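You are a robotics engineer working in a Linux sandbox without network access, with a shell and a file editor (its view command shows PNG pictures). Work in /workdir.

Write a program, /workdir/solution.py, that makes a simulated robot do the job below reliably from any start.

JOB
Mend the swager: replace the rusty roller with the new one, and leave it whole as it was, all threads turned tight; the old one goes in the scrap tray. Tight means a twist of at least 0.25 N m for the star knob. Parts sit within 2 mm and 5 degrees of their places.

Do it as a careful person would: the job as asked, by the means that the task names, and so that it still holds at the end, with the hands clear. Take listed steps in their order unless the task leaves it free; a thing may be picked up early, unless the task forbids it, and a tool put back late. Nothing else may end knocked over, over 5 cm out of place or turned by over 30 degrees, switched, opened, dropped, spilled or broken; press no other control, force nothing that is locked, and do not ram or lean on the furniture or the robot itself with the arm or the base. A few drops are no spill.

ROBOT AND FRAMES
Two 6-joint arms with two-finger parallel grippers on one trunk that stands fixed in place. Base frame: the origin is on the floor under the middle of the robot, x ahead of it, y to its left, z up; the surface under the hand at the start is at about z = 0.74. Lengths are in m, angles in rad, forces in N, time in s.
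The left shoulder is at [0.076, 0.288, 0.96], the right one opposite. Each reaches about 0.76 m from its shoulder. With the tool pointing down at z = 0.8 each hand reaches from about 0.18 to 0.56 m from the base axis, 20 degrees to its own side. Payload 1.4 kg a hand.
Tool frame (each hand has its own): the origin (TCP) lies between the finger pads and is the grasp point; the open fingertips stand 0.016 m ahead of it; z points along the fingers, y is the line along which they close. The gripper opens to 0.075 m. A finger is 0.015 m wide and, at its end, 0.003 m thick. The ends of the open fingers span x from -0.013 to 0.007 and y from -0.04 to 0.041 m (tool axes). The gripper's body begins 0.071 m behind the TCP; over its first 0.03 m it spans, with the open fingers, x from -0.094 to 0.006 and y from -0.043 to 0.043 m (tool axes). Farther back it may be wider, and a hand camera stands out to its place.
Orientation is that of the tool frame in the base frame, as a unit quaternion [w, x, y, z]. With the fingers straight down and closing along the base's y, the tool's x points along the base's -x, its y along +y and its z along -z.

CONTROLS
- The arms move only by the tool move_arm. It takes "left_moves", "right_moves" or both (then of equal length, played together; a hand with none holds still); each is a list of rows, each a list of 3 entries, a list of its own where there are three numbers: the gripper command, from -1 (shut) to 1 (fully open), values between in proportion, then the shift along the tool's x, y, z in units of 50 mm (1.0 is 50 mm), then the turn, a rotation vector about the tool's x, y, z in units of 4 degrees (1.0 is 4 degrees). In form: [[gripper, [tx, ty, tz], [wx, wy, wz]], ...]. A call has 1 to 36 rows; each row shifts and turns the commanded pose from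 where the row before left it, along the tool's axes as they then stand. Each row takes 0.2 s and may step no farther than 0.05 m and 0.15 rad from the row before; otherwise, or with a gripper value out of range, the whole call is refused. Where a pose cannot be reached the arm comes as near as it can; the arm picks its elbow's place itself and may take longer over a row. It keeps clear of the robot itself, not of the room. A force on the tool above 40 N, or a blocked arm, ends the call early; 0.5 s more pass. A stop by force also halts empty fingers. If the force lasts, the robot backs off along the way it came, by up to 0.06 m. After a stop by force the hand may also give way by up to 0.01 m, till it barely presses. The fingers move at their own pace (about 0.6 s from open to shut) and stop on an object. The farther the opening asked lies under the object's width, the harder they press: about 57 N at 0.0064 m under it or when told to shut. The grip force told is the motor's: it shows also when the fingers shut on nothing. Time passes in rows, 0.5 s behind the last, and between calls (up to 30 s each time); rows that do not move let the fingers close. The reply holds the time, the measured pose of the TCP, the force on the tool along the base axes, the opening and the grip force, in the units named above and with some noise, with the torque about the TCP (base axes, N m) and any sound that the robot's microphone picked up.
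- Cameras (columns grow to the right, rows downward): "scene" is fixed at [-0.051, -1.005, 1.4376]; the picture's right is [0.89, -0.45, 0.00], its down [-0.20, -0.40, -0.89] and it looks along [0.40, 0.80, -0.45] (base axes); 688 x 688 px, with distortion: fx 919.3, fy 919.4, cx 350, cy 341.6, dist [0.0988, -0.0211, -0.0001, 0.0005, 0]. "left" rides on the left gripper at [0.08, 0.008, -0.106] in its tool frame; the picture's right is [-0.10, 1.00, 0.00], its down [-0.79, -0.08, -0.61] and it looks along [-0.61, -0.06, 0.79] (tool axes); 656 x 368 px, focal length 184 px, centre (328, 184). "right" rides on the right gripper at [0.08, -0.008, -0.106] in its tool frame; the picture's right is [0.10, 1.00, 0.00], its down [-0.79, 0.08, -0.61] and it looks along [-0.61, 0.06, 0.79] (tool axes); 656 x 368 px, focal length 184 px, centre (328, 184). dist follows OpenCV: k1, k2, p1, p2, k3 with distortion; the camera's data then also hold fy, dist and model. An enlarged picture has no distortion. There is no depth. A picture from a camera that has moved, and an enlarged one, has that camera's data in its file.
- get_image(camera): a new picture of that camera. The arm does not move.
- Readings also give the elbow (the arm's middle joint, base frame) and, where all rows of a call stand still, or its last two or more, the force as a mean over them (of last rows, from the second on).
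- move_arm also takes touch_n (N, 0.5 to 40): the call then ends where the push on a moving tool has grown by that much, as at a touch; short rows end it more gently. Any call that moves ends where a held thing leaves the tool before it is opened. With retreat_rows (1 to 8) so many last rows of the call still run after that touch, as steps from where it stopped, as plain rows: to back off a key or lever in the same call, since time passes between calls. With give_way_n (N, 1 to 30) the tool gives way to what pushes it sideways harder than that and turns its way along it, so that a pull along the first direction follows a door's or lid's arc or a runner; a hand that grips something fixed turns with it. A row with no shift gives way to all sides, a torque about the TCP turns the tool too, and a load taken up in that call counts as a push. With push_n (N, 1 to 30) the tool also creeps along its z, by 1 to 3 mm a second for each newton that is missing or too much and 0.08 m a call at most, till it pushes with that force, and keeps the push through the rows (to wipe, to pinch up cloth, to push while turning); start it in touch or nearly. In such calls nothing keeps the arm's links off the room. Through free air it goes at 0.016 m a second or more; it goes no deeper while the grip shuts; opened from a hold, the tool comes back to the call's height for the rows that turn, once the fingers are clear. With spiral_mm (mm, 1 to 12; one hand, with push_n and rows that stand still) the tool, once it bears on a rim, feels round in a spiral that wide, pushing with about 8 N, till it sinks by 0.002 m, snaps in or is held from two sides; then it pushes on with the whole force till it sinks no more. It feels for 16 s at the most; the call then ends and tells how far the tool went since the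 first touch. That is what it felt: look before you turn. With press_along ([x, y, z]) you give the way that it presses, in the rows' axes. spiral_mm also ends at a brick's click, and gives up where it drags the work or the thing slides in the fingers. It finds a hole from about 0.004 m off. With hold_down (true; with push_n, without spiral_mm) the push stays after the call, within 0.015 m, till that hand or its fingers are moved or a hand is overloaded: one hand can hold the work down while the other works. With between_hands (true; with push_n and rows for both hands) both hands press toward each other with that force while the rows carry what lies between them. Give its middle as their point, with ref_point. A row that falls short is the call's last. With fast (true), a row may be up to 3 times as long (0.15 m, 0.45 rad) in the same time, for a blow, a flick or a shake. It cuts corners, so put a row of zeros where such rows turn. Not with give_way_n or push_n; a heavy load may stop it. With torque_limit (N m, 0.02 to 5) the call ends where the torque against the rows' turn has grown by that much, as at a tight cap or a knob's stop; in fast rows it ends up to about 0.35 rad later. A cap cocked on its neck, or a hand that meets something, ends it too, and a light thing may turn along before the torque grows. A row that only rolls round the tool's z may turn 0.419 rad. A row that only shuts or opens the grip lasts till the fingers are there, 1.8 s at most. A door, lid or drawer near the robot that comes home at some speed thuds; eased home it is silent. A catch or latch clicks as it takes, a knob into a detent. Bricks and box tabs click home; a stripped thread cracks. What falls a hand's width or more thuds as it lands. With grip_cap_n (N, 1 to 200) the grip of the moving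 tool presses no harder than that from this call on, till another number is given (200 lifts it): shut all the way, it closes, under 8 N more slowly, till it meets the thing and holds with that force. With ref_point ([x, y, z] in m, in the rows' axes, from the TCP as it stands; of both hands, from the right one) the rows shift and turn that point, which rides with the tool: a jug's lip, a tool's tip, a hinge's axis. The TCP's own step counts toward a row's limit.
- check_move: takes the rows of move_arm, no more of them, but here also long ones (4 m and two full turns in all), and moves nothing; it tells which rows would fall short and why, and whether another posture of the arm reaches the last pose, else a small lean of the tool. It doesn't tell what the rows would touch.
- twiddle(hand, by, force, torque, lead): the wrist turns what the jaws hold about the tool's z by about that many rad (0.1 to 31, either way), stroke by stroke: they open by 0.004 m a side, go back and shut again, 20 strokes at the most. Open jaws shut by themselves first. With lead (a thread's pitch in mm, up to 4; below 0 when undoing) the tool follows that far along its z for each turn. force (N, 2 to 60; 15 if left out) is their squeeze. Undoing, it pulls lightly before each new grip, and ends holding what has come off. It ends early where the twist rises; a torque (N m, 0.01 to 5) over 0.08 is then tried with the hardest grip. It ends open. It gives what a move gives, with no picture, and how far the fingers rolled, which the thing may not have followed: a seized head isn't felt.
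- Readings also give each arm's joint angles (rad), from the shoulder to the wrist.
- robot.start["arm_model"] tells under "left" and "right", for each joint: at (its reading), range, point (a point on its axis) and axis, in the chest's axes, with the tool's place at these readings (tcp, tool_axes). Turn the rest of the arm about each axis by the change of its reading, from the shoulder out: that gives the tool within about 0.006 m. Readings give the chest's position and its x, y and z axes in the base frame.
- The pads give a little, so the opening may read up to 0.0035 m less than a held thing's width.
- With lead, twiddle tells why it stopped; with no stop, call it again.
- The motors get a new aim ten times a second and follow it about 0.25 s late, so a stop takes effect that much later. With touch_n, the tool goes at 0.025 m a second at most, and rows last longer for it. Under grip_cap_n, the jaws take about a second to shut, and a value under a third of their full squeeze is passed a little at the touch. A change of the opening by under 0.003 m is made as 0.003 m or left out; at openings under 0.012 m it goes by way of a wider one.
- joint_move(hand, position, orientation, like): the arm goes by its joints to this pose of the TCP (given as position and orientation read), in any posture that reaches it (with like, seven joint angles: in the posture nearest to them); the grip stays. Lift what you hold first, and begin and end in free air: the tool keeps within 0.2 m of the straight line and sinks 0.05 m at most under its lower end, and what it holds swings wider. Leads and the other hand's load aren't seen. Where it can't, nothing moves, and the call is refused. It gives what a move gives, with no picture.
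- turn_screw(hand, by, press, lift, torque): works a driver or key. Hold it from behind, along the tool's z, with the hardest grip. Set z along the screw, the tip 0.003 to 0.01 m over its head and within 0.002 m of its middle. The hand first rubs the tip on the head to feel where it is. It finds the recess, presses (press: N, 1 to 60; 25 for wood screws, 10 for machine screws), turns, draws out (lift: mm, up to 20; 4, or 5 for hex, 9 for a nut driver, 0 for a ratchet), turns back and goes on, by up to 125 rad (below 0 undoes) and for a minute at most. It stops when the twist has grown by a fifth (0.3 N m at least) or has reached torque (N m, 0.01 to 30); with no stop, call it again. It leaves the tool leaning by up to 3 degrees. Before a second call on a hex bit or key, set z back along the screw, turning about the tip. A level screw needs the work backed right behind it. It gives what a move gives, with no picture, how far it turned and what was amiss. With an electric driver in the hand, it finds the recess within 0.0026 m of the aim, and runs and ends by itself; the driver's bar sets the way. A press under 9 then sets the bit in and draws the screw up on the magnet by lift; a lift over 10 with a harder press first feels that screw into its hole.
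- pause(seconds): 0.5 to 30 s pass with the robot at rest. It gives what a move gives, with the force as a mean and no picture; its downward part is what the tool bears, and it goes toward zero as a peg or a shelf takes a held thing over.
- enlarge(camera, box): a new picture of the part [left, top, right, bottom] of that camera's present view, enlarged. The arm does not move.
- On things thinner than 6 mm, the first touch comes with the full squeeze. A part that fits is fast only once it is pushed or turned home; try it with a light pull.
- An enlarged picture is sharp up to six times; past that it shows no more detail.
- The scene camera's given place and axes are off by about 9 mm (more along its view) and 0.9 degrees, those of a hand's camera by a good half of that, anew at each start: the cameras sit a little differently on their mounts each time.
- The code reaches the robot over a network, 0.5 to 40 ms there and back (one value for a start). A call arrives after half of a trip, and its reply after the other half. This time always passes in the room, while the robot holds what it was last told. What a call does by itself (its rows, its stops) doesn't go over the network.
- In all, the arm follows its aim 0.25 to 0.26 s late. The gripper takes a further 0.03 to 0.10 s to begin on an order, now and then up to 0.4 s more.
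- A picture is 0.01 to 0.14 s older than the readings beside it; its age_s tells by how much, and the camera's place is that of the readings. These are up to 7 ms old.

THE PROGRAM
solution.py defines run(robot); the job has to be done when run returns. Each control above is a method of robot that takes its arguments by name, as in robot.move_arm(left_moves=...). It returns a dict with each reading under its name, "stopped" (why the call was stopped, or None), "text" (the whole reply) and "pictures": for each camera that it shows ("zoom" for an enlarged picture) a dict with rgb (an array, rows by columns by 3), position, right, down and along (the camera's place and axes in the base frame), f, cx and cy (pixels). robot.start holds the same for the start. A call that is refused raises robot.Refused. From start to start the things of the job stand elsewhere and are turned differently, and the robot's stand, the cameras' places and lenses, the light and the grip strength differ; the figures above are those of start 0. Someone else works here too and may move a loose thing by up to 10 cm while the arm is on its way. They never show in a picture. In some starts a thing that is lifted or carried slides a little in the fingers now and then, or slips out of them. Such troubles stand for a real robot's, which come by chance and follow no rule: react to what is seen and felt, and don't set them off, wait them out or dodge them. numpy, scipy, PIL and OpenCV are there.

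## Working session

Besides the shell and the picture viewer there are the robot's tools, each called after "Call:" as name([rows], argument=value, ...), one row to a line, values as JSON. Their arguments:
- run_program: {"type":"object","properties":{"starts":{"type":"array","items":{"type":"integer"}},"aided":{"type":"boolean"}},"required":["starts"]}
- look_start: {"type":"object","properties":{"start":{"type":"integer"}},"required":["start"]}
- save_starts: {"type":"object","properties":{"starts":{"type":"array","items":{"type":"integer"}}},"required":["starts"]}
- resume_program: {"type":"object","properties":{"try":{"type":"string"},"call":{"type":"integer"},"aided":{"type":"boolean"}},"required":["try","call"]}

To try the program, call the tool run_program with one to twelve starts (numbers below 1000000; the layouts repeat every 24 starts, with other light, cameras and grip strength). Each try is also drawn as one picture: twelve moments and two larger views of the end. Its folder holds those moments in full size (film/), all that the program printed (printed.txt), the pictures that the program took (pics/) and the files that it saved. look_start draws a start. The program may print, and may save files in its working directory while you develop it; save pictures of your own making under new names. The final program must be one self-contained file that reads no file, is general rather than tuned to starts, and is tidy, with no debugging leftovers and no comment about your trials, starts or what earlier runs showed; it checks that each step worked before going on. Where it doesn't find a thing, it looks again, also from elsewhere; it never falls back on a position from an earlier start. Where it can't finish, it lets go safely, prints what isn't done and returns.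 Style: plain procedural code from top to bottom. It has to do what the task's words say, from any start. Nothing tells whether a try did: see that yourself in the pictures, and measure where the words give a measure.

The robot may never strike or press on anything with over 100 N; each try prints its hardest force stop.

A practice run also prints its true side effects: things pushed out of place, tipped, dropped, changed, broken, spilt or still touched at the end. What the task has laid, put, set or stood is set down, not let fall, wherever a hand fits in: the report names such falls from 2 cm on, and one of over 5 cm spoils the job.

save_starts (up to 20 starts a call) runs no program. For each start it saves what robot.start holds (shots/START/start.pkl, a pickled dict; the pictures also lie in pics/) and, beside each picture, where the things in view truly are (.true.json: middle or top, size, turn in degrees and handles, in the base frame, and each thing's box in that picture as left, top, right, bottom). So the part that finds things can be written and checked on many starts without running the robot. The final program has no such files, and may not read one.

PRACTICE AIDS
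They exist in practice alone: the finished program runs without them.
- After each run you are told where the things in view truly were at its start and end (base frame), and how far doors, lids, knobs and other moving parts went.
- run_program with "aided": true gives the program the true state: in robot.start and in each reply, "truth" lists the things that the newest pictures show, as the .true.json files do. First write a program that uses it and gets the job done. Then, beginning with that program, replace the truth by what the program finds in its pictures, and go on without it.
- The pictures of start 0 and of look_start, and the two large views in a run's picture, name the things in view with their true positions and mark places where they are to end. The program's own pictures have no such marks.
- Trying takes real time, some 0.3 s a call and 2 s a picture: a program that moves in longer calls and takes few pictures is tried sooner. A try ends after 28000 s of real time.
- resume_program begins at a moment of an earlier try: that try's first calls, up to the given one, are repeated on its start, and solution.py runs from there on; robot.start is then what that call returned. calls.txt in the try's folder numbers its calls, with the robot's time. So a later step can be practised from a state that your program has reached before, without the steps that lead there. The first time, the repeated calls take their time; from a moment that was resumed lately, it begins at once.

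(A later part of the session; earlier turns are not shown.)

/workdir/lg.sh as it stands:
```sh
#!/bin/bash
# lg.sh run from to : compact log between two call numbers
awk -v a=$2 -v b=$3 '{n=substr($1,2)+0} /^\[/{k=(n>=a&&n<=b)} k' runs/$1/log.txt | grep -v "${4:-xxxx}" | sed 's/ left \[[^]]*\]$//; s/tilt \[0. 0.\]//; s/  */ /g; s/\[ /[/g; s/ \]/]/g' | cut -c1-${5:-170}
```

```bash
cd /workdir && cat src/60_parts.py src/90_run.py
```

```text
# ---------------------------------------------------------------- taking and leaving parts

def look_at_held(arm):
    """Measures how the part lies in the fingers, where it may have slid or swivelled."""
    name = arm["held"]
    view = photograph(arm, corners_of(name, held_pose(arm)), 16)
    expected, spin = view["poses"][name], 0.012 * (PARTS[name]["period"] > 0) + 1e-6
    rating = measure(view, name, np.array([0.0015, 0.0003, 0.0015, 0.012, 0.035, spin]), [expected])
    seen = view["poses"][name]
    if rating < 0.72:
        shifts = [(0, 0), (0, -1), (1, 0), (-1, 0), (0, 1), (2, 0), (-2, 0), (0, -2)]
        starts = [expected @ pose([0.006 * x, 0, 0.006 * z]) for x, z in shifts]
        wider = measure(view, name, np.array([0.005, 0.0003, 0.005, 0.012, 0.17, spin]), starts)
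        if wider > rating + 0.1:
            rating, seen = wider, view["poses"][name]
    if rating > 0.55:
        arm["grasp"] = arm["mount"] @ seen
    return rating


def approach(name, goal):
    """Brings an open hand round a part, after a last look at it; returns the arm."""
    for _ in range(4):
        planned = things[name]
        _, arm, tool = plan(name, planned, goal)
        if arm is None:
            raise Trouble("no hand can take the " + name)
        give_room(arm)
        arm["opening"] = opening_for(name)
        above = corners_of(name, planned)[:, 2].max() + 0.022 - hand_angles(tool)[0][2]
        travel(arm, raised(tool, above))
        if on_post(planned):
            sight(arm)
        elif review(arm):
            continue
        if (name == "knob" or name not in mounted) and not look_at(arm, name, planned):
            raise Astray(name, "is not where it was")
        if apart(things[name], planned) < 0.015:
            _, yaw, tilt = hand_angles(tool)
            period = PARTS[name]["period"]
            yaw += wrapped(heading(things[name][:, 0]) - yaw, period) if period else 0
            facing = yawed(things[name][:3, 3], yaw)
            tool = facing @ inverse(grasp_at(name, tilt))
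            if name not in FALLEN or not period:
                things[name] = facing
            arm["aim"] = arm["joints"]
            settle(arm, raised(tool, above - 0.012), 0.0028)
            go(arm, raised(tool, 0.002), 0.01)
            if settle(arm, tool, 0.0012):
                return arm
            rise(arm, above)
    raise Trouble("the hand does not get round the " + name)


def grip(arm, name):
    """Shuts the fingers, or spreads them in a bore, and checks that they hold the part."""
    inside = name in BY_THE_BORE
    set_fingers(arm, 0.03 * inside)
    if not -0.004 < arm["width"] - PARTS[name]["width"] < (0.004 if inside else 0.002):
        set_fingers(arm, max(opening_for(name), arm["width"] + 0.01))
        raise Astray(name, "is not between the fingers")


def pick(name, goal):
    """Takes a part off its post or off the bench; returns the arm that holds it."""
    arm = approach(name, goal)
    grip(arm, name)
    if name == "knob" and name in mounted:
        unscrew_knob(arm)
    place = things.pop(name)
    mounted.discard(name)
    arm["held"], arm["grasp"] = name, inverse(tool_pose(arm)) @ place
    arm["grasp"][1, 3] = 0
    go(arm, raised(aimed_pose(arm), clear_height(name, place) + 0.006), 0.008)
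    for _ in range(4):
        look_at_held(arm)
        if not on_post(place) or held_pose(arm)[2, 3] > PARTS[name]["top"] + 0.003:
            return arm
        go(arm, raised(aimed_pose(arm), 0.012), 0.005)
    raise Trouble("the %s sticks on its post" % name)


def let_go(arm, name, place):
    """Eases off, opens the fingers and lifts the hand clear of the part at this place."""
    arm["held"], things[name] = None, place
    rise(arm, -0.001)
    set_fingers(arm, opening_for(name))
    top = max(corners_of(name, place)[:, 2].max(), PARTS[name]["top"] - 0.03 if on_post(place) else 0)
    go(arm, raised(aimed_pose(arm), top + 0.026 - hand_angles(aimed_pose(arm))[0][2]), 0.012)


def set_down(arm, place):
    """Lowers the held part from above until it stands at a place, and leaves it there."""
    name = arm["held"]
    if name not in FALLEN:
        look_at_held(arm)
    arm["aim"] = arm["joints"]
    go(arm, raised(place, 0.008) @ inverse(arm["grasp"]), 0.01)
    for _ in range(8):
        if sink(arm, 0.005) < 0.002:
            break
    stands = held_pose(arm)
    if abs(stands[2, 3] - place[2, 3]) > 0.018:
        raise Trouble("the %s does not come to rest where it should" % name)
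    let_go(arm, name, yawed([*stands[:2, 3], place[2, 3]], heading(stands[:, 0])))


def goal_of(name):
    return at_height({**lost, **things}["tray"], 0.004) if name == "rusty roller" else seats.get(name)


def park(arm):
    """Stands the held part on a free place of the bench. A fallen one is looked for anew after it."""
    name = arm["held"]
    for _ in range(3):
        tool = parking_pose(arm, goal_of(name))
        travel(arm, raised(tool, 0.05))
        if not review(arm):
            break
    set_down(arm, tool @ arm["grasp"])
    if name in FALLEN:
        lost[part_of(name)] = things.pop(name)
    elif not look_at(arm, name, things[name], 0.006):
        raise Astray(name, "does not stand where it was put")


def aim_at(arm, goal):
    """The goal of the held part, turned to the heading that suits the arm best."""
    name = arm["held"]
    tool = best_pose(arm, name, arm["grasp"], goal, maps_for(name))[1]
    if tool is None:
        raise Trouble("the %s cannot be brought to its place" % name)
    return tool @ arm["grasp"]


def scrap(arm):
    """Stands the held roller in the middle of the tray."""
    for _ in range(4):
        place = aim_at(arm, at_height(things["tray"], 0.004))
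        travel(arm, raised(place, 0.07) @ inverse(arm["grasp"]))
        if not look_at(arm, "tray", things["tray"], 0.015):
            lost["tray"] = things.pop("tray")
            search("tray")
        elif apart(things["tray"], place) < 0.025:
            set_down(arm, pose(things["tray"][:3, 3] + [0, 0, 0.004], place[:3, :3]))
            look_at(arm, "rusty roller", things["rusty roller"], 0.006)
            return
    raise Trouble("the hand does not get over the tray")


# ---------------------------------------------------------------- turning the disc over

def edgewise(arm):
    """Where the disc changes hands: on edge in front of the robot, with its top toward this arm."""
    axes = turn([0, 0, arm["sign"] * np.pi / 2]) @ turn([0, np.pi / 2, 0]) @ turn([0, 0, -1.3 * arm["sign"]])
    return robot_frame(arm) @ pose([0.38, 0, 1.0], axes) @ pose([0, 0, -0.0215])


def take_hub(arm):
    """Closes in on the disc that the other hand holds out; tells whether its hub is then gripped."""
    disc, grasp = edgewise(arm), grasp_at("disc", 0.35)
    shifts = sorted(box(*[np.linspace(-0.045, 0.045, 7)] * 2, [0]), key=norm)
    set_fingers(arm, FULL_OPENING)
    for distance in (0.075, 0.035, 0.018):
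        tool = disc @ pose([0, 0, distance]) @ inverse(grasp)
        go(arm, tool)
        settle(arm, tool, 0.003)
        view = photograph(arm, corners_of("disc", disc), 12 + 500 * distance)
        view["poses"]["disc"] = inverse(view["eye"]) @ disc
        if measure(view, "disc", spread(8, 12, 3, 0), [view["poses"]["disc"] @ pose(s) for s in shifts]) < 0.45:
            return False
        disc = view["eye"] @ view["poses"]["disc"]
    settle(arm, disc @ inverse(grasp), 0.0015)
    set_fingers(arm, 0)
    arm["grasp"] = grasp
    return abs(arm["width"] - PARTS["disc"]["width"]) < 0.004


def turn_disc_over():
    """Lifts the upturned disc by its bore and passes it, hub first, to the other hand."""
    giver = pick("upturned disc", None)
    rest(giver)
    tool = edgewise(giver) @ inverse(giver["grasp"])
    go(giver, tool)
    settle(giver, tool, 0.003)
    taken = take_hub(partner(giver))
    empty = giver if taken else partner(giver)
    empty["held"], partner(empty)["held"] = None, "disc" if taken else "upturned disc"
    set_fingers(empty, 0 if taken else FULL_OPENING)
    go(empty, tool_pose(empty) @ pose([0, 0, -0.06]), 0.01)
    for arm in (empty, partner(empty)):
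        go(arm, robot_pose(arm, *LOOKOUTS[0]))
    if not taken:
        raise Trouble("the disc does not change hands")
    look_at_held(partner(giver))


# ---------------------------------------------------------------- putting parts on their posts

def line_up(arm, seat, height, tolerance):
    """Holds the part at a height over its seat, measured against the swager."""
    target = at_height(seat, height)
    look_at_held(arm)
    for _ in range(4):
        sight(arm)
        if norm(gap(held_pose(arm), target) * [1, 1, 0.25, 0.04, 0.04, 0.04]) < tolerance:
            break
        settle(arm, target @ inverse(arm["grasp"]), 0.6 * tolerance)


def stir(arm, seat, width):
    """Circles a part that has caught on its post in toward the middle; returns how far it sinks.

    The touch stays light, since the soft arm cannot drag the part against more friction.
    """
    before = tool_pose(arm)
    centred = at_height(seat, held_pose(arm)[2, 3] - 0.001) @ inverse(arm["grasp"])
    middle = moved(aimed_pose(arm), gap(before, centred))
    coil = [turn([0, 0, k * np.pi / 4]) @ [radius, 0, 0] for k, radius in enumerate(np.linspace(width, 0.002, 32))]
    follow(arm, [pose(shift) @ middle for shift in coil] + [middle])
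    return before[2, 3] - tool_pose(arm)[2, 3]


def slide_down(arm, seat, edge):
    """Lowers the held part past an edge of its post; tells whether it is seen to reach the seat."""
    caught, stirs = False, 0
    for _ in range(36):
        height = held_pose(arm)[2, 3]
        stride = 0.003 if height > edge - 0.003 else np.clip(height - seat[2, 3] + 0.002, 0.003, 0.014)
        sunk = stir(arm, seat, 0.005 + 0.0012 * stirs) if caught else sink(arm, stride)
        stirs += caught
        caught = sunk < 0.001 and height < edge + 0.003
        if caught or height - sunk < seat[2, 3] + 0.001:
            sight(arm)
            if held_pose(arm)[2, 3] < seat[2, 3] + 0.003:
                return apart(held_pose(arm), seat) < 0.004
        if caught and stirs > 2 or tool_pose(arm)[2, 3] - aimed_pose(arm)[2, 3] > 0.028:
            break
    return False


def mount(arm, seat):
    """Slides the held part down its post; the knob goes as far as the start of its thread."""
    name = arm["held"]
    seat, top, edge = aim_at(arm, seat), PARTS[name]["top"], PARTS[name]["edge"]
    if name == "knob":
        seat = at_height(seat, THREAD_START)
    travel(arm, at_height(seat, top + 0.014) @ inverse(arm["grasp"]))
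    allowance = np.zeros(3)
    for _ in range(5):
        if edge < top:
            line_up(arm, seat, top + 0.009, 0.003)
        line_up(arm, pose(allowance) @ seat, edge + 0.006, 0.001)
        if slide_down(arm, seat, edge):
            break
        allowance[:2] = np.clip(allowance[:2] + 0.6 * gap(held_pose(arm), seat)[:2], -0.0015, 0.0015)
        rise(arm, top + 0.018 - held_pose(arm)[2, 3])
    else:
        raise Trouble("the %s does not go onto its post" % name)
    mounted.add(name)
    let_go(arm, name, seat)


# ---------------------------------------------------------------- the knob's thread

def swing(arm, end, lift, stride=0.14, **options):
    """Turns the gripped knob to the heading end, pulling or pushing it lightly by lift."""
    start, before = raised(aimed_pose(arm), lift), hand_angles(tool_pose(arm))[1]
    angle = wrapped(end - hand_angles(start)[1])
    path = [yawed([0, 0, PITCH * a / (2 * np.pi)], a) @ start
            for a in np.linspace(0, angle, int(abs(angle) / stride) + 2)]
    stopped = follow(arm, path + path[-1:], **options)
    after = hand_angles(tool_pose(arm))[1]
    height = things["knob"][2, 3] + PITCH * wrapped(after - before) / (2 * np.pi)
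    things["knob"] = yawed([0, 0, max(height, seats["knob"][2, 3])], after)
    if abs(arm["width"] - PARTS["knob"]["width"]) > 0.003:
        raise Astray("knob", "has twisted out of the fingers")
    return stopped


def regrip_knob(arm, angle, tilt):
    """Opens the fingers, swings them round the knob by an angle and shuts them again."""
    rise(arm, 0)
    set_fingers(arm, opening_for("knob") + 0.006)
    arm["aim"] = arm["joints"]
    tip, yaw = apply(things["knob"], PARTS["knob"]["grip"]), heading(things["knob"][:, 0])
    follow(arm, [hand_pose(tip, yaw + part_way, tilt) for part_way in np.linspace(0, angle, 17)[1:]])
    grip(arm, "knob")


def unscrew_knob(arm):
    """Turns the gripped knob stroke by stroke under a light pull until it comes off."""
    done.clear()
    end, tilt = bearing(arm, np.zeros(3)) + STROKE / 2, hand_angles(tool_pose(arm))[2]
    for _ in range(36):
        level = tool_pose(arm)[2, 3]
        swing(arm, end, 0.013)
        if tool_pose(arm)[2, 3] > level + 0.003:
            go(arm, raised(aimed_pose(arm), 0.008))
            if tool_pose(arm)[2, 3] > level + 0.007:
                things["knob"] = raised(things["knob"], tool_pose(arm)[2, 3] - level)
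                return
        regrip_knob(arm, -STROKE, tilt)
    raise Trouble("the knob does not come off")


def pull_tight(arm, drag):
    """Turns the knob on in small steps; tells whether its twist rose far enough beyond the drag.

    Single readings of the torque scatter widely, so the median of the last five counts.
    """
    twists = []
    for _ in range(18):
        swing(arm, hand_angles(aimed_pose(arm))[1] - 0.03, 0)
        twists.append(arm["torque"][2] - drag)
        if len(twists) < 5:
            continue
        if np.median(twists[-5:]) > TIGHTENING_TORQUE:
            return True
        if np.median(twists[-5:]) < 0.1:
            break
    return False


def screw_on_knob(arm):
    """Turns the gripped knob down its thread until it is tight, and sees that it sits on the bar."""
    end, tilt = bearing(arm, np.zeros(3)) - STROKE / 2, hand_angles(tool_pose(arm))[2]
    bottom, drags = seats["knob"][2, 3], [0.0]
    for stroke in range(40):
        stride = 0.07 if things["knob"][2, 3] < bottom + 0.0013 else 0.14
        if not swing(arm, end, -0.003 * (stroke > 0), stride, torque_limit=0.22):
            drags.append(arm["torque"][2])
            regrip_knob(arm, STROKE, tilt)
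        elif pull_tight(arm, np.clip(np.median(drags), 0, 0.25)):
            break
    else:
        raise Trouble("the knob does not come tight")
    let_go(arm, "knob", things["knob"])
    sight(arm)
    if not look_at(arm, "knob", things["knob"], 0.003):
        raise Astray("knob", "is not seen on its stud")
    if things["knob"][2, 3] > bottom + 0.0035:
        pick("knob", None)
        raise Trouble("the knob jammed on its thread")
    done.add("tight")


# ---------------------------------------------------------------- the job

def take_off(name):
    park(pick(name, None))


def deliver(name):
    """Brings a part to its goal; where one grasp will not do, by way of the bench."""
    if plan(name, things[name], goal_of(name))[0] > 1.5:
        take_off(name)
    arm = pick(name, goal_of(name))
    if name == "rusty roller":
        scrap(arm)
    else:
        mount(arm, seats[name])


def tighten():
    arm = approach("knob", None)
    grip(arm, "knob")
    screw_on_knob(arm)


def check_tray():
    """Looks whether the old roller is still in the tray: from afar and, if need be, from nearby."""
    done.add("checked")
    for arm in arms.values():
        rest(arm)
    arm = min(arms.values(), key=lambda arm: apart(tool_pose(arm), things["tray"]))
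    for distance in (None, 0.07):
        if distance:
            facing = yawed(things["tray"][:3, 3], bearing(arm, things["tray"][:3, 3]))
            travel(arm, facing @ hand_pose(np.array([-distance, 0, 0.15]), 0, 0.3))
        view = photograph(arm)
        if all([any(look_at(arm, name, guess, 0.025) for guess in [things[name]] + guesses(view, name))
                for name in ("tray", "rusty roller")]):
            return
    print("The rusty roller is not to be made out in the tray.")


def next_step():
    """What the state of things calls for: a step and its arguments, or None at the end."""
    if not seats:
        return (get_bearings,)
    for arm in arms.values():
        if arm["held"]:
            return park, arm
    for name in lost:
        return search, name
    if "upturned disc" in things:
        return (turn_disc_over,)
    for name in PARTS:
        if name in things and name not in mounted and (name in FALLEN or things[name][2, 3] > 0.028):
            return take_off, name
    for name in reversed(STACK):
        if name in mounted and "rusty roller" in mounted:
            return take_off, name
    if not scrapped():
        return deliver, "rusty roller"
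    for name in ["new roller"] + STACK:
        if name not in mounted:
            return deliver, name
    if "tight" not in done:
        return (tighten,)
    return None if "checked" in done else (check_tray,)


def back_off(arm):
    """Brings a hand up into free air after a step has failed.

    Shut fingers open first, since they may have closed on the post of a part that left them.
    Fingers that cannot open are in a bore; they shut again, so as not to lift that part.
    """
    if arm["held"]:
        rise(arm, clear_height(arm["held"], held_pose(arm)) + 0.015)
    elif hand_angles(tool_pose(arm))[0][2] < 0.17:
        if arm["opening"] == 0:
            rise(arm, 0)
            set_fingers(arm, arm["width"] + 0.016)
        if arm["width"] < min(arm["opening"] - 0.005, 0.018):
            set_fingers(arm, 0)
        rise(arm, 0.05)
        set_fingers(arm, FULL_OPENING)


def put_down_here(arm):
    """The last resort for a part in the hand: straight down until it rests."""
    name = arm["held"]
    go(arm, raised(tool_pose(arm), -0.01))
    for _ in range(30):
        if sink(arm, 0.008) < 0.002:
            break
    let_go(arm, name, held_pose(arm))


def attempt(robot, step, *arguments):
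    """Runs a step; tells whether it worked."""
    try:
        step(*arguments)
        return True
    except Astray as astray:
        name = astray.args[0]
        print("The %s %s." % astray.args)
        mounted.discard(name)
        lost[part_of(name)] = things.pop(name)
    except (Trouble, robot.Refused, ValueError, IndexError, cv2.error) as trouble:
        print("A step failed: %s." % trouble)
    return False


def run(robot):
    for record in (arms, things, lost, seats, mounted, done):
        record.clear()
    arms.update({side: new_arm(robot, side) for side in ("left", "right")})
    failures = 0
    for _ in range(70):
        step = next_step()
        if step is None or failures >= 12:
            break
        if not attempt(robot, *step):
            failures += 1
            for arm in arms.values():
                attempt(robot, back_off, arm)
    for arm in arms.values():
        if arm["held"]:
            attempt(robot, park, arm)
        if arm["held"]:
            attempt(robot, put_down_here, arm)
        attempt(robot, rest, arm)
    undone = ["the %s is not on the swager" % name for name in ["new roller"] + STACK if name not in mounted]
    undone += ["the rusty roller is not in the tray"] * (not seats or not scrapped())
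    undone += ["the knob is not tightened"] * ("tight" not in done)
    print("Not done: %s." % "; ".join(undone) if undone else "The swager is mended.")
```

```bash
cd /workdir && cat dev/debug.py; echo ------; cat dev/x_upturn.py; for s in 30 35 27; do echo "=== $s"; grep -n "STEP\|step\|STOP\|stopped\|UNSETTLED" runs/055_start$s/log.txt | cut -c1-200 | head -40; done
```

```text
# ======== development only
import pickle, time, traceback
np.set_printoptions(precision=2, suppress=True, linewidth=200)
DBG = dict(n=0, p=0, truth={}, S=None, clock=0, sight=[], views=[], marks={}, calls=[], rating=0)
def mmdeg(six): return np.r_[six[:3]*1000, np.degrees(six[3:])].round(1)
class Spy:
    def __init__(s, r):
        s.r=r; s.start=r.start; s.Refused=r.Refused; s.note(r.start)
        if 'RESUME' in globals(): restore(s)
    def note(s, rep):
        for t in rep.get('truth', []):
            if 'centre' in t:
                n=t['name']
                if n=='bronze collar' and DBG['S'] is not None and abs(t['centre'][1]-DBG['S'][1]+.078)<.004 and abs(t['centre'][0]-DBG['S'][0])<.004: continue
                DBG['truth'][n]=t
                if n=='black roller' and DBG['S'] is None: DBG['S']=np.array(t['centre'])+[0,.078,-.052]
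    def __getattr__(s, k):
        f=getattr(s.r,k)
        def g(**kw):
            rep=f(**kw); DBG['calls'].append((k,kw,{a:b for a,b in rep.items() if a not in ('pictures','truth')})); DBG['n']+=1; DBG['p']+=k in ('get_image','enlarge'); s.note(rep); DBG['clock']=rep.get('clock',DBG['clock']); DBG['last']=rep
            extra=[l for l in rep['text'].split('\n') if not l.startswith(('left','right','chest','clock','stopped')) and 'times; it has' not in l]
            if rep['stopped'] or (extra and k not in ('get_image','enlarge')): log('!',(rep['stopped'] or '')[:90],extra)
            return rep
        return g
LOG=[]
def log(*a): LOG.append(' '.join(map(str,(f"[{DBG['n']} {DBG['clock']:.0f}s]",)+a)))
_print=print
def print(*a): log('PRINT',*a); _print('%d'%DBG['n'],*a)
TN={'knob':'star knob','bar':'bridge bar','disc':'beading disc','spacer':'ring spacer','collar':'bronze collar','tray':'scrap tray'}
def truth(name):
    t=DBG['truth'].get(TN.get(name,name))
    return None if t is None or DBG['S'] is None else ((np.array(t['centre'])-DBG['S'])*1000).round().astype(int).tolist()+[int(t['yaw']),t['tilt']]
_fit=fit
def fit(view, groups, *a, **k):
    p0=dict(view['poses']); res=_fit(view, groups, *a, **k); DBG['share']=res[0].mean(),len(res[0])
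    DBG['views'].append(dict(n=DBG['n'],p=view['p'],f=view['f'],centre=view['centre'],eye=view['eye'],before=p0,poses=dict(view['poses']),groups=groups,share=DBG['share']))
    return res
_photo=photograph
def photograph(arm,*a,**k):
    view=_photo(arm,*a,**k); view['p']=DBG['p']
    DBG['views'].append(dict(n=DBG['n'],p=DBG['p'],f=view['f'],centre=view['centre'],eye=view['eye'],before=dict(view['poses']),poses=dict(view['poses']),groups=None,side=arm['side'],held=arm['held'],truth={n:truth(n) for n in SHAPES}))
    return view
_learn=learn_errors
def learn_errors(arm, tool, weight):
    e=gap(tool_pose(arm),tool); _learn(arm,tool,weight)
    DBG['sight'].append(dict(side=arm['side'],joints=arm['joints'].copy(),tool=tool,weight=weight,held=arm['held'],n=DBG['n']))
    log('sight',arm['side'],'%.2f/%d'%DBG['share'],'innov',mmdeg(e),'rest',mmdeg(gap(tool_pose(arm),tool))[:3])
STATE=('things','mounted','lost','seats','done')
def snapshot():
    return pickle.dumps(dict(arms={h:{k:v for k,v in a.items() if k!='robot'} for h,a in arms.items()},S=DBG['S'],n=DBG['n'],truth=DBG['truth'],**{k:globals()[k] for k in STATE}))
def mark(tag):
    DBG['marks'][DBG['n']]=(tag,snapshot()); log('==',tag)
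def restore(robot):
    import base64,zlib
    d=pickle.loads(zlib.decompress(base64.b64decode(RESUME))); DBG['S']=d['S']; DBG['n']=d['n']; DBG['truth']={**d.get('truth',{}),**DBG['truth']}
    for h,a in d['arms'].items(): arms[h]=dict(a,robot=robot)
    for k in STATE: globals()[k].clear(); globals()[k].update(d[k])
_new_arm=new_arm
def new_arm(robot,side):
    if 'RESUME' not in globals(): return _new_arm(robot,side)
    restore(robot); return arms[side]
def st(arm,tag):
    tip,yaw,tilt=hand_angles(tool_pose(arm))
    log(tag,'tip',(tip*1000).round(1),'yaw %.1f tilt %.1f'%(np.degrees(wrapped(yaw)),np.degrees(tilt)),'w %.1f'%(arm['width']*1000),'F',arm['force'],'T',arm['torque'])
_run=run
def run(robot):
    t=time.time()
    try: _run(Spy(robot))
    except Exception as e: log(traceback.format_exc()); print('EXC',repr(e),[f.name for f in traceback.extract_tb(e.__traceback__)][2:])
    pickle.dump(dict(views=DBG['views'],sight=DBG['sight'],S=DBG['S'],marks=DBG['marks'],calls=DBG['calls'],state=snapshot()),open('dbg.pkl','wb'))
    log('real time',round(time.time()-t),'cpu',round(time.process_time())); open('log.txt','w').write('\n'.join(LOG)+'\n')
MID={'knob':14.2,'bar':5,'collar':16.5,'spacer':7,'disc':21.5,'rusty roller':12,'new roller':12,'tray':12}
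def vs(name,P):
    if name in FALLEN: P=P@FALLEN[name]['attitude']
    t=truth(part_of(name)); c=apply(P,[0,0,MID[part_of(name)]/1000])*1000
    return f"{name} {c.round(1)} tilt {np.degrees(P[2,:2]).round(1)} yaw {np.degrees(heading(P[:,0])):.0f}"+('' if t is None else f" true {t} err {(c-t[:3]).round(1)}")
def wrap(fn,after=None,before=None):
    f=globals()[fn]
    def g(*a,**k):
        c=before(*a) if before else None
        r=f(*a,**k)
        if after: after(r,*a)
        return r
    g.__name__=fn; globals()[fn]=g
def lag(arm): return mmdeg(gap(aimed_pose(arm),tool_pose(arm)))[:3]
wrap('attempt',None,lambda robot,step,*a: step.__name__ not in ('back_off','rest') and mark(step.__name__+' '+' '.join(x for x in a if isinstance(x,str))))
wrap('measure',lambda r,*a: DBG.update(rating=r))
wrap('look_at',lambda r,arm,name,*a: log('look_at','%.2f'%r,'%.2f'%DBG['rating'],vs(name,things[name] if r else a[0])))
wrap('look_at_held',lambda r,arm: log('held %.2f'%r,'moved',mmdeg(gap(np.eye(4),inverse(DBG['g'])@arm['grasp']))[[0,2,4]],vs(arm['held'],held_pose(arm))),lambda arm: DBG.update(g=arm['grasp']))
wrap('line_up',lambda r,arm,*a: log('lined',vs(arm['held'],held_pose(arm))),lambda arm,*a: mark('line up '+arm['held']))
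wrap('stir',lambda r,arm,*a: log('stirred %.1f'%(r*1000),'lag',lag(arm),(held_pose(arm)[:3,3]*1000).round(1)))
wrap('slide_down',lambda r,arm,*a: log('slid',r,'lag',lag(arm),vs(arm['held'],held_pose(arm))))
wrap('review',lambda r,arm: r and log('REVIEW changed'))
wrap('pick',lambda arm,*a: log('lifted, sag',lag(arm),'F',arm['force']))
wrap('travel',lambda r,arm,*a: log('carried' if arm['held'] else 'went',arm['side'],'sag',lag(arm)))
wrap('let_go',lambda r,arm,*a: log('let go, lag',lag(arm)),lambda arm,*a: st(arm,'release'))
wrap('approach',lambda arm,*a: st(arm,'approached '+arm['side']))
wrap('settle',lambda r,arm,*a: r or st(arm,'UNSETTLED'))
wrap('swing',lambda r,arm,*a: st(arm,'swing z %.1f'%(things['knob'][2,3]*1000)))
wrap('pull_tight',lambda r,arm,drag: log('pull_tight',r,'drag %.2f'%drag,'T',arm['torque']))
if 'take_hub' in globals():
    wrap('take_hub',lambda r,arm: st(arm,'take_hub %s'%r))
    wrap('measure',lambda r,view,name,*a: 'disc' in name and log('measure',name,'%.2f'%r,vs(name,view['eye']@view['poses'][name])))
    wrap('grip',lambda r,arm,name: st(arm,'gripped '+name))
------

_take_off = take_off
def take_off(name):
    if name != 'disc' or 'flipped' in DBG:
        return _take_off(name)
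    DBG['flipped'] = True
    giver = pick('disc', None); taker = partner(giver)
    rise(giver, 0.09)
    tool = edgewise(giver) @ inverse(giver['grasp']); go(giver, tool); settle(giver, tool, 0.003)
    U = 'upturned disc'
    disc, grasp = edgewise(taker), grasp_at(U, 0.3)
    set_fingers(taker, 0)
    for distance in (0.07, 0.04, 0.022, 0.015):
        tool = disc @ pose([0, 0, distance]) @ inverse(grasp)
        go(taker, tool); settle(taker, tool, 0.002)
        view = photograph(taker, corners_of(U, disc), 12 + 400 * distance)
        view['poses'][U] = inverse(view['eye']) @ disc
        starts = [view['poses'][U] @ pose(shift) for shift in box(*[(0, -0.012, 0.012)] * 3)]
        if measure(view, U, spread(8, 8, 3, 0), starts) > 0.5:
            disc = view['eye'] @ view['poses'][U]
    settle(taker, disc @ inverse(grasp), 0.001)
    set_fingers(taker, 0.03)
    ok = 0.003 < taker['width'] < 0.011
    print('SETUP flip', ok, taker['side'], taker['width'])
    empty = giver if ok else taker
    if ok:
        giver['held'], taker['held'], taker['grasp'] = None, U, grasp
    set_fingers(empty, FULL_OPENING if ok else 0)
    go(empty, tool_pose(empty) @ pose([0, 0, -0.06]), 0.01)
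    for arm in (empty, partner(empty)):
        go(arm, robot_pose(arm, *LOOKOUTS[0]))
    look_at_held(partner(empty))
    park(partner(empty))
=== 30
147:[278 461s] ! stopped in row 4 (right hand): the force on the tool passed its limit at 44 N (the reading ['stops so far: 1, the hardest at 44 N']
150:[280 464s] UNSETTLED tip [13.6 33.8 96.2] yaw 11.4 tilt 34.3 w 68.9 F [ -3.6 -14.3   9.7] T [-0.15 -0.05 -0.03]
151:[281 465s] ! stopped in row 4 (right hand): the held thing left the tool; the commanded pose is now the ['stops so far: 1, the hardest at 44 N']
153:[283 468s] ! stopped in row 5 (right hand): the force on the tool passed its limit at 44 N (the reading ['stops so far: 2, the hardest at 44 N']
156:[285 471s] UNSETTLED tip [14.5 32.6 87.3] yaw 11.3 tilt 34.6 w 67.1 F [ -8.6 -18.2  21.5] T [ 0.81 -0.03  0.36]
595:[607 920s] ! stopped in row 23 (left hand): the torque grew by the amount asked; the commanded pose is  ['stops so far: 2, the hardest at 44 N']
=== 35
145:[281 459s] ! stopped in row 5 (right hand): the force on the tool passed its limit at 40 N (the reading ['stops so far: 1, the hardest at 40 N']
147:[283 462s] ! stopped in row 4 (right hand): the force on the tool passed its limit at 41 N (the reading ['stops so far: 2, the hardest at 41 N']
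149:[284 464s] UNSETTLED tip [-4.6 25.7 97.6] yaw 12.3 tilt 25.5 w 68.6 F [-2.6 -7.9  6.1] T [-0.14 -0.04 -0.18]
151:[286 467s] ! stopped in row 4 (right hand): the force on the tool passed its limit at 48 N (the reading ['stops so far: 3, the hardest at 48 N']
153:[288 470s] ! stopped in row 4 (right hand): the force on the tool passed its limit at 44 N (the reading ['stops so far: 4, the hardest at 48 N']
155:[289 471s] UNSETTLED tip [ 2.2 22.6 80.8] yaw 12.3 tilt 26.1 w 66.7 F [ -6.4 -13.1  13.7] T [ 0.9  -0.29  0.32]
626:[642 959s] ! stopped in row 23 (left hand): the torque grew by the amount asked; the commanded pose is  ['stops so far: 4, the hardest at 48 N']
=== 27
148:[283 456s] ! stopped in row 3 (right hand): the force on the tool passed its limit at 49 N (the reading ['stops so far: 1, the hardest at 49 N']
151:[285 458s] UNSETTLED tip [  5.2  48.2 116.5] yaw 14.4 tilt 28.7 w 66.6 F [ -7.3 -17.   26.3] T [0.51 0.27 0.41]
153:[287 460s] ! stopped in row 2 (right hand): the force on the tool passed its limit at 47 N (the reading ['stops so far: 2, the hardest at 49 N']
155:[289 463s] ! stopped in row 3 (right hand): the force on the tool passed its limit at 46 N (the reading ['stops so far: 3, the hardest at 49 N']
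157:[290 464s] UNSETTLED tip [  6.4  42.2 117.5] yaw 14.2 tilt 29.3 w 67.0 F [ -7.  -13.   20.8] T [0.49 0.19 0.33]
585:[598 923s] ! stopped in row 23 (left hand): the torque grew by the amount asked; the commanded pose is  ['stops so far: 3, the hardest at 49 N']
```

```bash
cd /workdir && ./lg.sh 055_start30 215 300 xxxx 220; echo; echo =====35; ./lg.sh 055_start35 250 284 xxxx 220
```

```text
[215 368s] PRINT SETUP flip True right 0.0073
[220 380s] measure upturned disc 0.93 upturned disc [-204.9 -390. 247.2] tilt [0.1 -11.2] yaw 95 true [-218, -390, 246, 63, 170] err [13.1 -0. 1.2]
[220 380s] held 0.93 moved [-0.1 -0.8 -0.3] upturned disc [-204.9 -390. 247.2] tilt [0.1 -11.2] yaw 95 true [-218, -390, 246, 63, 170] err [13.1 -0. 1.2]
[221 383s] carried right sag [0.5 -2.1 -1.2]
[226 388s] release tip [-140.1 -200.1 36.6] yaw 36.1 tilt 16.9 w 7.3 F [-1.6 -0.8 6.3] T [-0.08 0.17 -0.02]
[229 391s] let go, lag [-1.3 -0.8 -3.7]
[229 391s] == search disc
[231 391s] measure disc 0.76 disc [-130. -193.9 22.9] tilt [-1.1 0.3] yaw 37 true [-145, -205, 22, 94, 179] err [15. 11.1 0.9]
[231 391s] look_at 0.76 0.76 disc [-130.4 -194. 22.9] yaw 37 true [-145, -205, 22, 94, 179] err [14.6 11. 0.9]
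[232 391s] measure upturned disc 0.94 upturned disc [-140.2 -201.4 21.9] tilt [0.3 -0.9] yaw 127 true [-145, -205, 22, 94, 179] err [4.8 3.6 -0.1]
[232 391s] look_at 0.94 0.94 upturned disc [-140.6 -201.5 21.9] tilt [-0. 0.] yaw 127 true [-145, -205, 22, 94, 179] err [4.4 3.5 -0.1]
[232 391s] == turn_disc_over 
[233 393s] went right sag [-0.3 0.2 -0.1]
[235 393s] measure upturned disc 0.97 upturned disc [-139.9 -201.9 21.7] tilt [0.2 -0.9] yaw 127 true [-145, -205, 22, 94, 179] err [5.1 3.1 -0.3]
[235 393s] look_at 0.96 0.97 upturned disc [-140.3 -202. 21.7] tilt [-0. 0.] yaw 127 true [-145, -205, 22, 94, 179] err [4.7 3. -0.3]
[239 398s] approached right tip [-139.7 -201.5 35.8] yaw 36.9 tilt 17.4 w 0.0 F [0.8 -0.7 0.6] T [0.01 0. -0.04]
[240 403s] gripped upturned disc tip [-138.5 -200.9 35.9] yaw 36.9 tilt 17.6 w 7.0 F [0.5 0.6 0.] T [-0.03 0.04 0.04]
[242 405s] measure upturned disc 0.96 upturned disc [-142.4 -202. 44.4] tilt [0.6 -1.5] yaw 127 true [-147, -206, 44, 94, 179] err [4.6 4. 0.4]
[242 405s] held 0.96 moved [0.8 -0.1 1.] upturned disc [-142.4 -202. 44.4] tilt [0.6 -1.5] yaw 127 true [-147, -206, 44, 94, 179] err [4.6 4. 0.4]
[242 405s] lifted, sag [-1.7 -0.1 -3.2] F [0.2 0.2 -2.6]
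[243 408s] carried right sag [0.3 1. 2.3]
[247 418s] measure disc 0.95 disc [-121.3 7.9 257.2] tilt [-15.4 -55.2] yaw 1 true [-121, 9, 258, 3, 91] err [-0.3 -1.1 -0.8]
[249 419s] measure disc 0.85 disc [-122.1 8.3 258.2] tilt [-15.4 -55.2] yaw 2 true [-121, 9, 258, 3, 91] err [-1.1 -0.7 0.2]
[251 420s] measure disc 0.86 disc [-122.2 8.3 258.2] tilt [-15.4 -55.2] yaw 2 true [-121, 9, 258, 3, 91] err [-1.2 -0.7 0.2]
[256 426s] take_hub True tip [-121.3 20.5 257.2] yaw 98.1 tilt -76.0 w 39.3 F [0.7 -0.7 0.8] T [-0.12 -0.03 0.02]
[261 438s] measure disc 0.92 disc [-205.5 402.8 248.6] tilt [-14.2 0.3] yaw 0 true [-203, 401, 249, -62, 14] err [-2.5 1.8 -0.4]
[261 438s] held 0.92 moved [-1.4 0.5 0.2] disc [-205.5 402.8 248.6] tilt [-14.2 0.3] yaw 0 true [-203, 401, 249, -62, 14] err [-2.5 1.8 -0.4]
[261 438s] == park 
[262 441s] carried left sag [0.3 -0.1 2.9]
[264 441s] look_at 1.00 1.00 knob [-172.4 457.6 14.4] yaw 95 true [-170, 453, 14, 65, 0] err [-2.4 4.6 0.4]
[265 441s] measure disc 0.95 disc [-99.4 299.9 74.5] tilt [0.3 -0.] yaw -0 true [-97, 299, 75, -61, 1] err [-2.4 0.9 -0.5]
[265 441s] held 0.95 moved [0. 0.1 0.1] disc [-99.4 299.9 74.5] tilt [0.3 -0.] yaw -0 true [-97, 299, 75, -61, 1] err [-2.4 0.9 -0.5]
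[269 446s] release tip [-98.6 300. 32.5] yaw -0.3 tilt 20.4 w 39.3 F [-3.3 -0.6 5.5] T [0.32 0.15 0.11]
[272 449s] let go, lag [-4.8 0.2 -6.2]
[273 449s] measure disc 0.97 disc [-99.8 300.5 20.9] tilt [-0.2 0.4] yaw -0 true [-97, 298, 21, -61, 0] err [-2.8 2.5 -0.1]
[273 449s] look_at 0.96 0.97 disc [-99.9 300.6 20.9] yaw -0 true [-97, 298, 21, -61, 0] err [-2.9 2.6 -0.1]
[273 449s] == deliver rusty roller
[274 453s] went left sag [0.9 0.7 0.3]
[275 458s] went right sag [6.9 -24.8 24.9]
[276 458s] sight right 0.88/289 innov [9.7 -15.6 -5.1 -1.8 -0.4 -0.5] rest [-0.4 0.4 -0.3]
[278 461s] ! stopped in row 4 (right hand): the force on the tool passed its limit at 44 N (the reading ['stops so far: 1, the hardest at 44 N']
[279 462s] ! ['stops so far: 1, the hardest at 44 N']
[280 464s] ! ['stops so far: 1, the hardest at 44 N']
[280 464s] UNSETTLED tip [13.6 33.8 96.2] yaw 11.4 tilt 34.3 w 68.9 F [-3.6 -14.3 9.7] T [-0.15 -0.05 -0.03]
[281 465s] ! stopped in row 4 (right hand): the held thing left the tool; the commanded pose is now the ['stops so far: 1, the hardest at 44 N']
[282 467s] ! ['stops so far: 1, the hardest at 44 N']
[283 468s] ! stopped in row 5 (right hand): the force on the tool passed its limit at 44 N (the reading ['stops so far: 2, the hardest at 44 N']
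[284 470s] ! ['stops so far: 2, the hardest at 44 N']
[285 471s] ! ['stops so far: 2, the hardest at 44 N']
[285 471s] UNSETTLED tip [14.5 32.6 87.3] yaw 11.3 tilt 34.6 w 67.1 F [-8.6 -18.2 21.5] T [0.81 -0.03 0.36]
[286 474s] ! ['stops so far: 2, the hardest at 44 N']
[287 476s] ! ['stops so far: 2, the hardest at 44 N']
[287 476s] went right sag [0.6 9.9 13.]
[288 476s] sight right 0.79/320 innov [-4.1 3. -1.9 0. -0.1 0.] rest [-0.2 0.4 -0.3]
[289 477s] ! ['stops so far: 2, the hardest at 44 N']
[290 479s] ! ['stops so far: 2, the hardest at 44 N']
[291 480s] ! ['stops so far: 2, the hardest at 44 N']
[292 481s] ! ['stops so far: 2, the hardest at 44 N']
[292 481s] approached right tip [-0.3 77.6 48.8] yaw 15.0 tilt 40.0 w 67.9 F [-0.6 -1.1 0.] T [0.03 -0.01 0.02]
[293 482s] ! ['stops so far: 2, the hardest at 44 N']
[293 482s] gripped rusty roller tip [-0.4 78.2 48.9] yaw 15.1 tilt 40.0 w 51.2 F [-0.2 0.7 0.5] T [-0.03 0.07 0.01]
[294 485s] ! ['stops so far: 2, the hardest at 44 N']
[295 485s] held 0.78 moved [-0.1 1.1 -0.2] rusty roller [-1.2 77.5 134.8] tilt [-0.1 -0.1] yaw 15 true [-1, 77, 132, -90, 0] err [-0.2 0.5 2.8]
[295 485s] lifted, sag [-1. -0.3 -6.2] F [-0.1 0. -4.7]
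[296 489s] ! ['stops so far: 2, the hardest at 44 N']
[296 489s] carried right sag [-0.7 -1.1 5.3]
[297 489s] look_at 0.90 0.90 tray [-2.1 -273.5 10.8] yaw 68 true [-5, -271, 12, -112, 0] err [2.9 -2.5 -1.2]
[298 489s] held 0.79 moved [-0.1 0.1 -0.1] rusty roller [8.8 -271.6 91.5] tilt [0.4 0.2] yaw 7 true [8, -270, 91, -98, 1] err [0.8 -1.6 0.5]
[299 491s] ! ['stops so far: 2, the hardest at 44 N']
[300 492s] ! ['stops so far: 2, the hardest at 44 N']

=====35
[250 407s] carried right sag [-0.6 1.2 2.1]
[254 417s] measure disc 0.84 disc [-52.5 1.2 262.5] tilt [-15.3 -55.2] yaw 0 true [-50, 0, 263, 0, 91] err [-2.5 1.2 -0.5]
[256 418s] measure disc 0.76 disc [-51.5 1.9 262.7] tilt [-15.3 -55.2] yaw -0 true [-50, 0, 262, 0, 91] err [-1.5 1.9 0.7]
[258 421s] measure disc 0.92 disc [-51.7 2.4 262.7] tilt [-15.3 -55.2] yaw -1 true [-51, 0, 262, 1, 91] err [-0.7 2.4 0.7]
[261 424s] take_hub True tip [-50.3 14.6 262.6] yaw 93.1 tilt -73.6 w 38.9 F [-0.2 0.3 -0.3] T [-0.07 0.01 0.04]
[266 437s] measure disc 0.93 disc [-175.2 404.2 247.] tilt [-14.3 0.2] yaw 1 true [-173, 402, 246, -49, 15] err [-2.2 2.2 1.]
[266 437s] held 0.93 moved [0.3 0. -0.3] disc [-175.2 404.2 247.] tilt [-14.3 0.2] yaw 1 true [-173, 402, 246, -49, 15] err [-2.2 2.2 1.]
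[266 437s] == park 
[267 440s] carried left sag [-1.7 -0.8 3.7]
[269 440s] measure disc 0.95 disc [-1.7 259.2 75.3] tilt [-0.1 0.2] yaw -7 true [-2, 257, 75, -55, 0] err [0.3 2.2 0.3]
[269 440s] held 0.95 moved [0. 0.1 -0.] disc [-1.7 259.2 75.3] tilt [-0.1 0.2] yaw -7 true [-2, 257, 75, -55, 0] err [0.3 2.2 0.3]
[273 445s] release tip [1.7 260.2 34.3] yaw -6.1 tilt 20.2 w 38.9 F [-1.6 -1.1 2.9] T [0.22 0.08 0.03]
[276 448s] let go, lag [-0.8 -0.1 -6.8]
[277 448s] measure disc 0.97 disc [1.6 259.9 22.] tilt [-0. 0.] yaw -6 true [2, 256, 21, -55, 0] err [-0.4 3.9 1.]
[277 448s] look_at 0.96 0.97 disc [1.6 259.9 22.] yaw -6 true [2, 256, 21, -55, 0] err [-0.4 3.9 1.]
[277 448s] == deliver rusty roller
[278 452s] went left sag [2.1 0.5 1.1]
[279 458s] went right sag [-17.4 -48.1 21.7]
[280 458s] sight right 0.92/388 innov [0.9 -0.8 1.8 -0.9 0. -0.1] rest [-0.2 0.3 -0.1]
[281 459s] ! stopped in row 5 (right hand): the force on the tool passed its limit at 40 N (the reading ['stops so far: 1, the hardest at 40 N']
[282 461s] ! ['stops so far: 1, the hardest at 40 N']
[283 462s] ! stopped in row 4 (right hand): the force on the tool passed its limit at 41 N (the reading ['stops so far: 2, the hardest at 41 N']
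[284 464s] ! ['stops so far: 2, the hardest at 41 N']
[284 464s] UNSETTLED tip [-4.6 25.7 97.6] yaw 12.3 tilt 25.5 w 68.6 F [-2.6 -7.9 6.1] T [-0.14 -0.04 -0.18]
```

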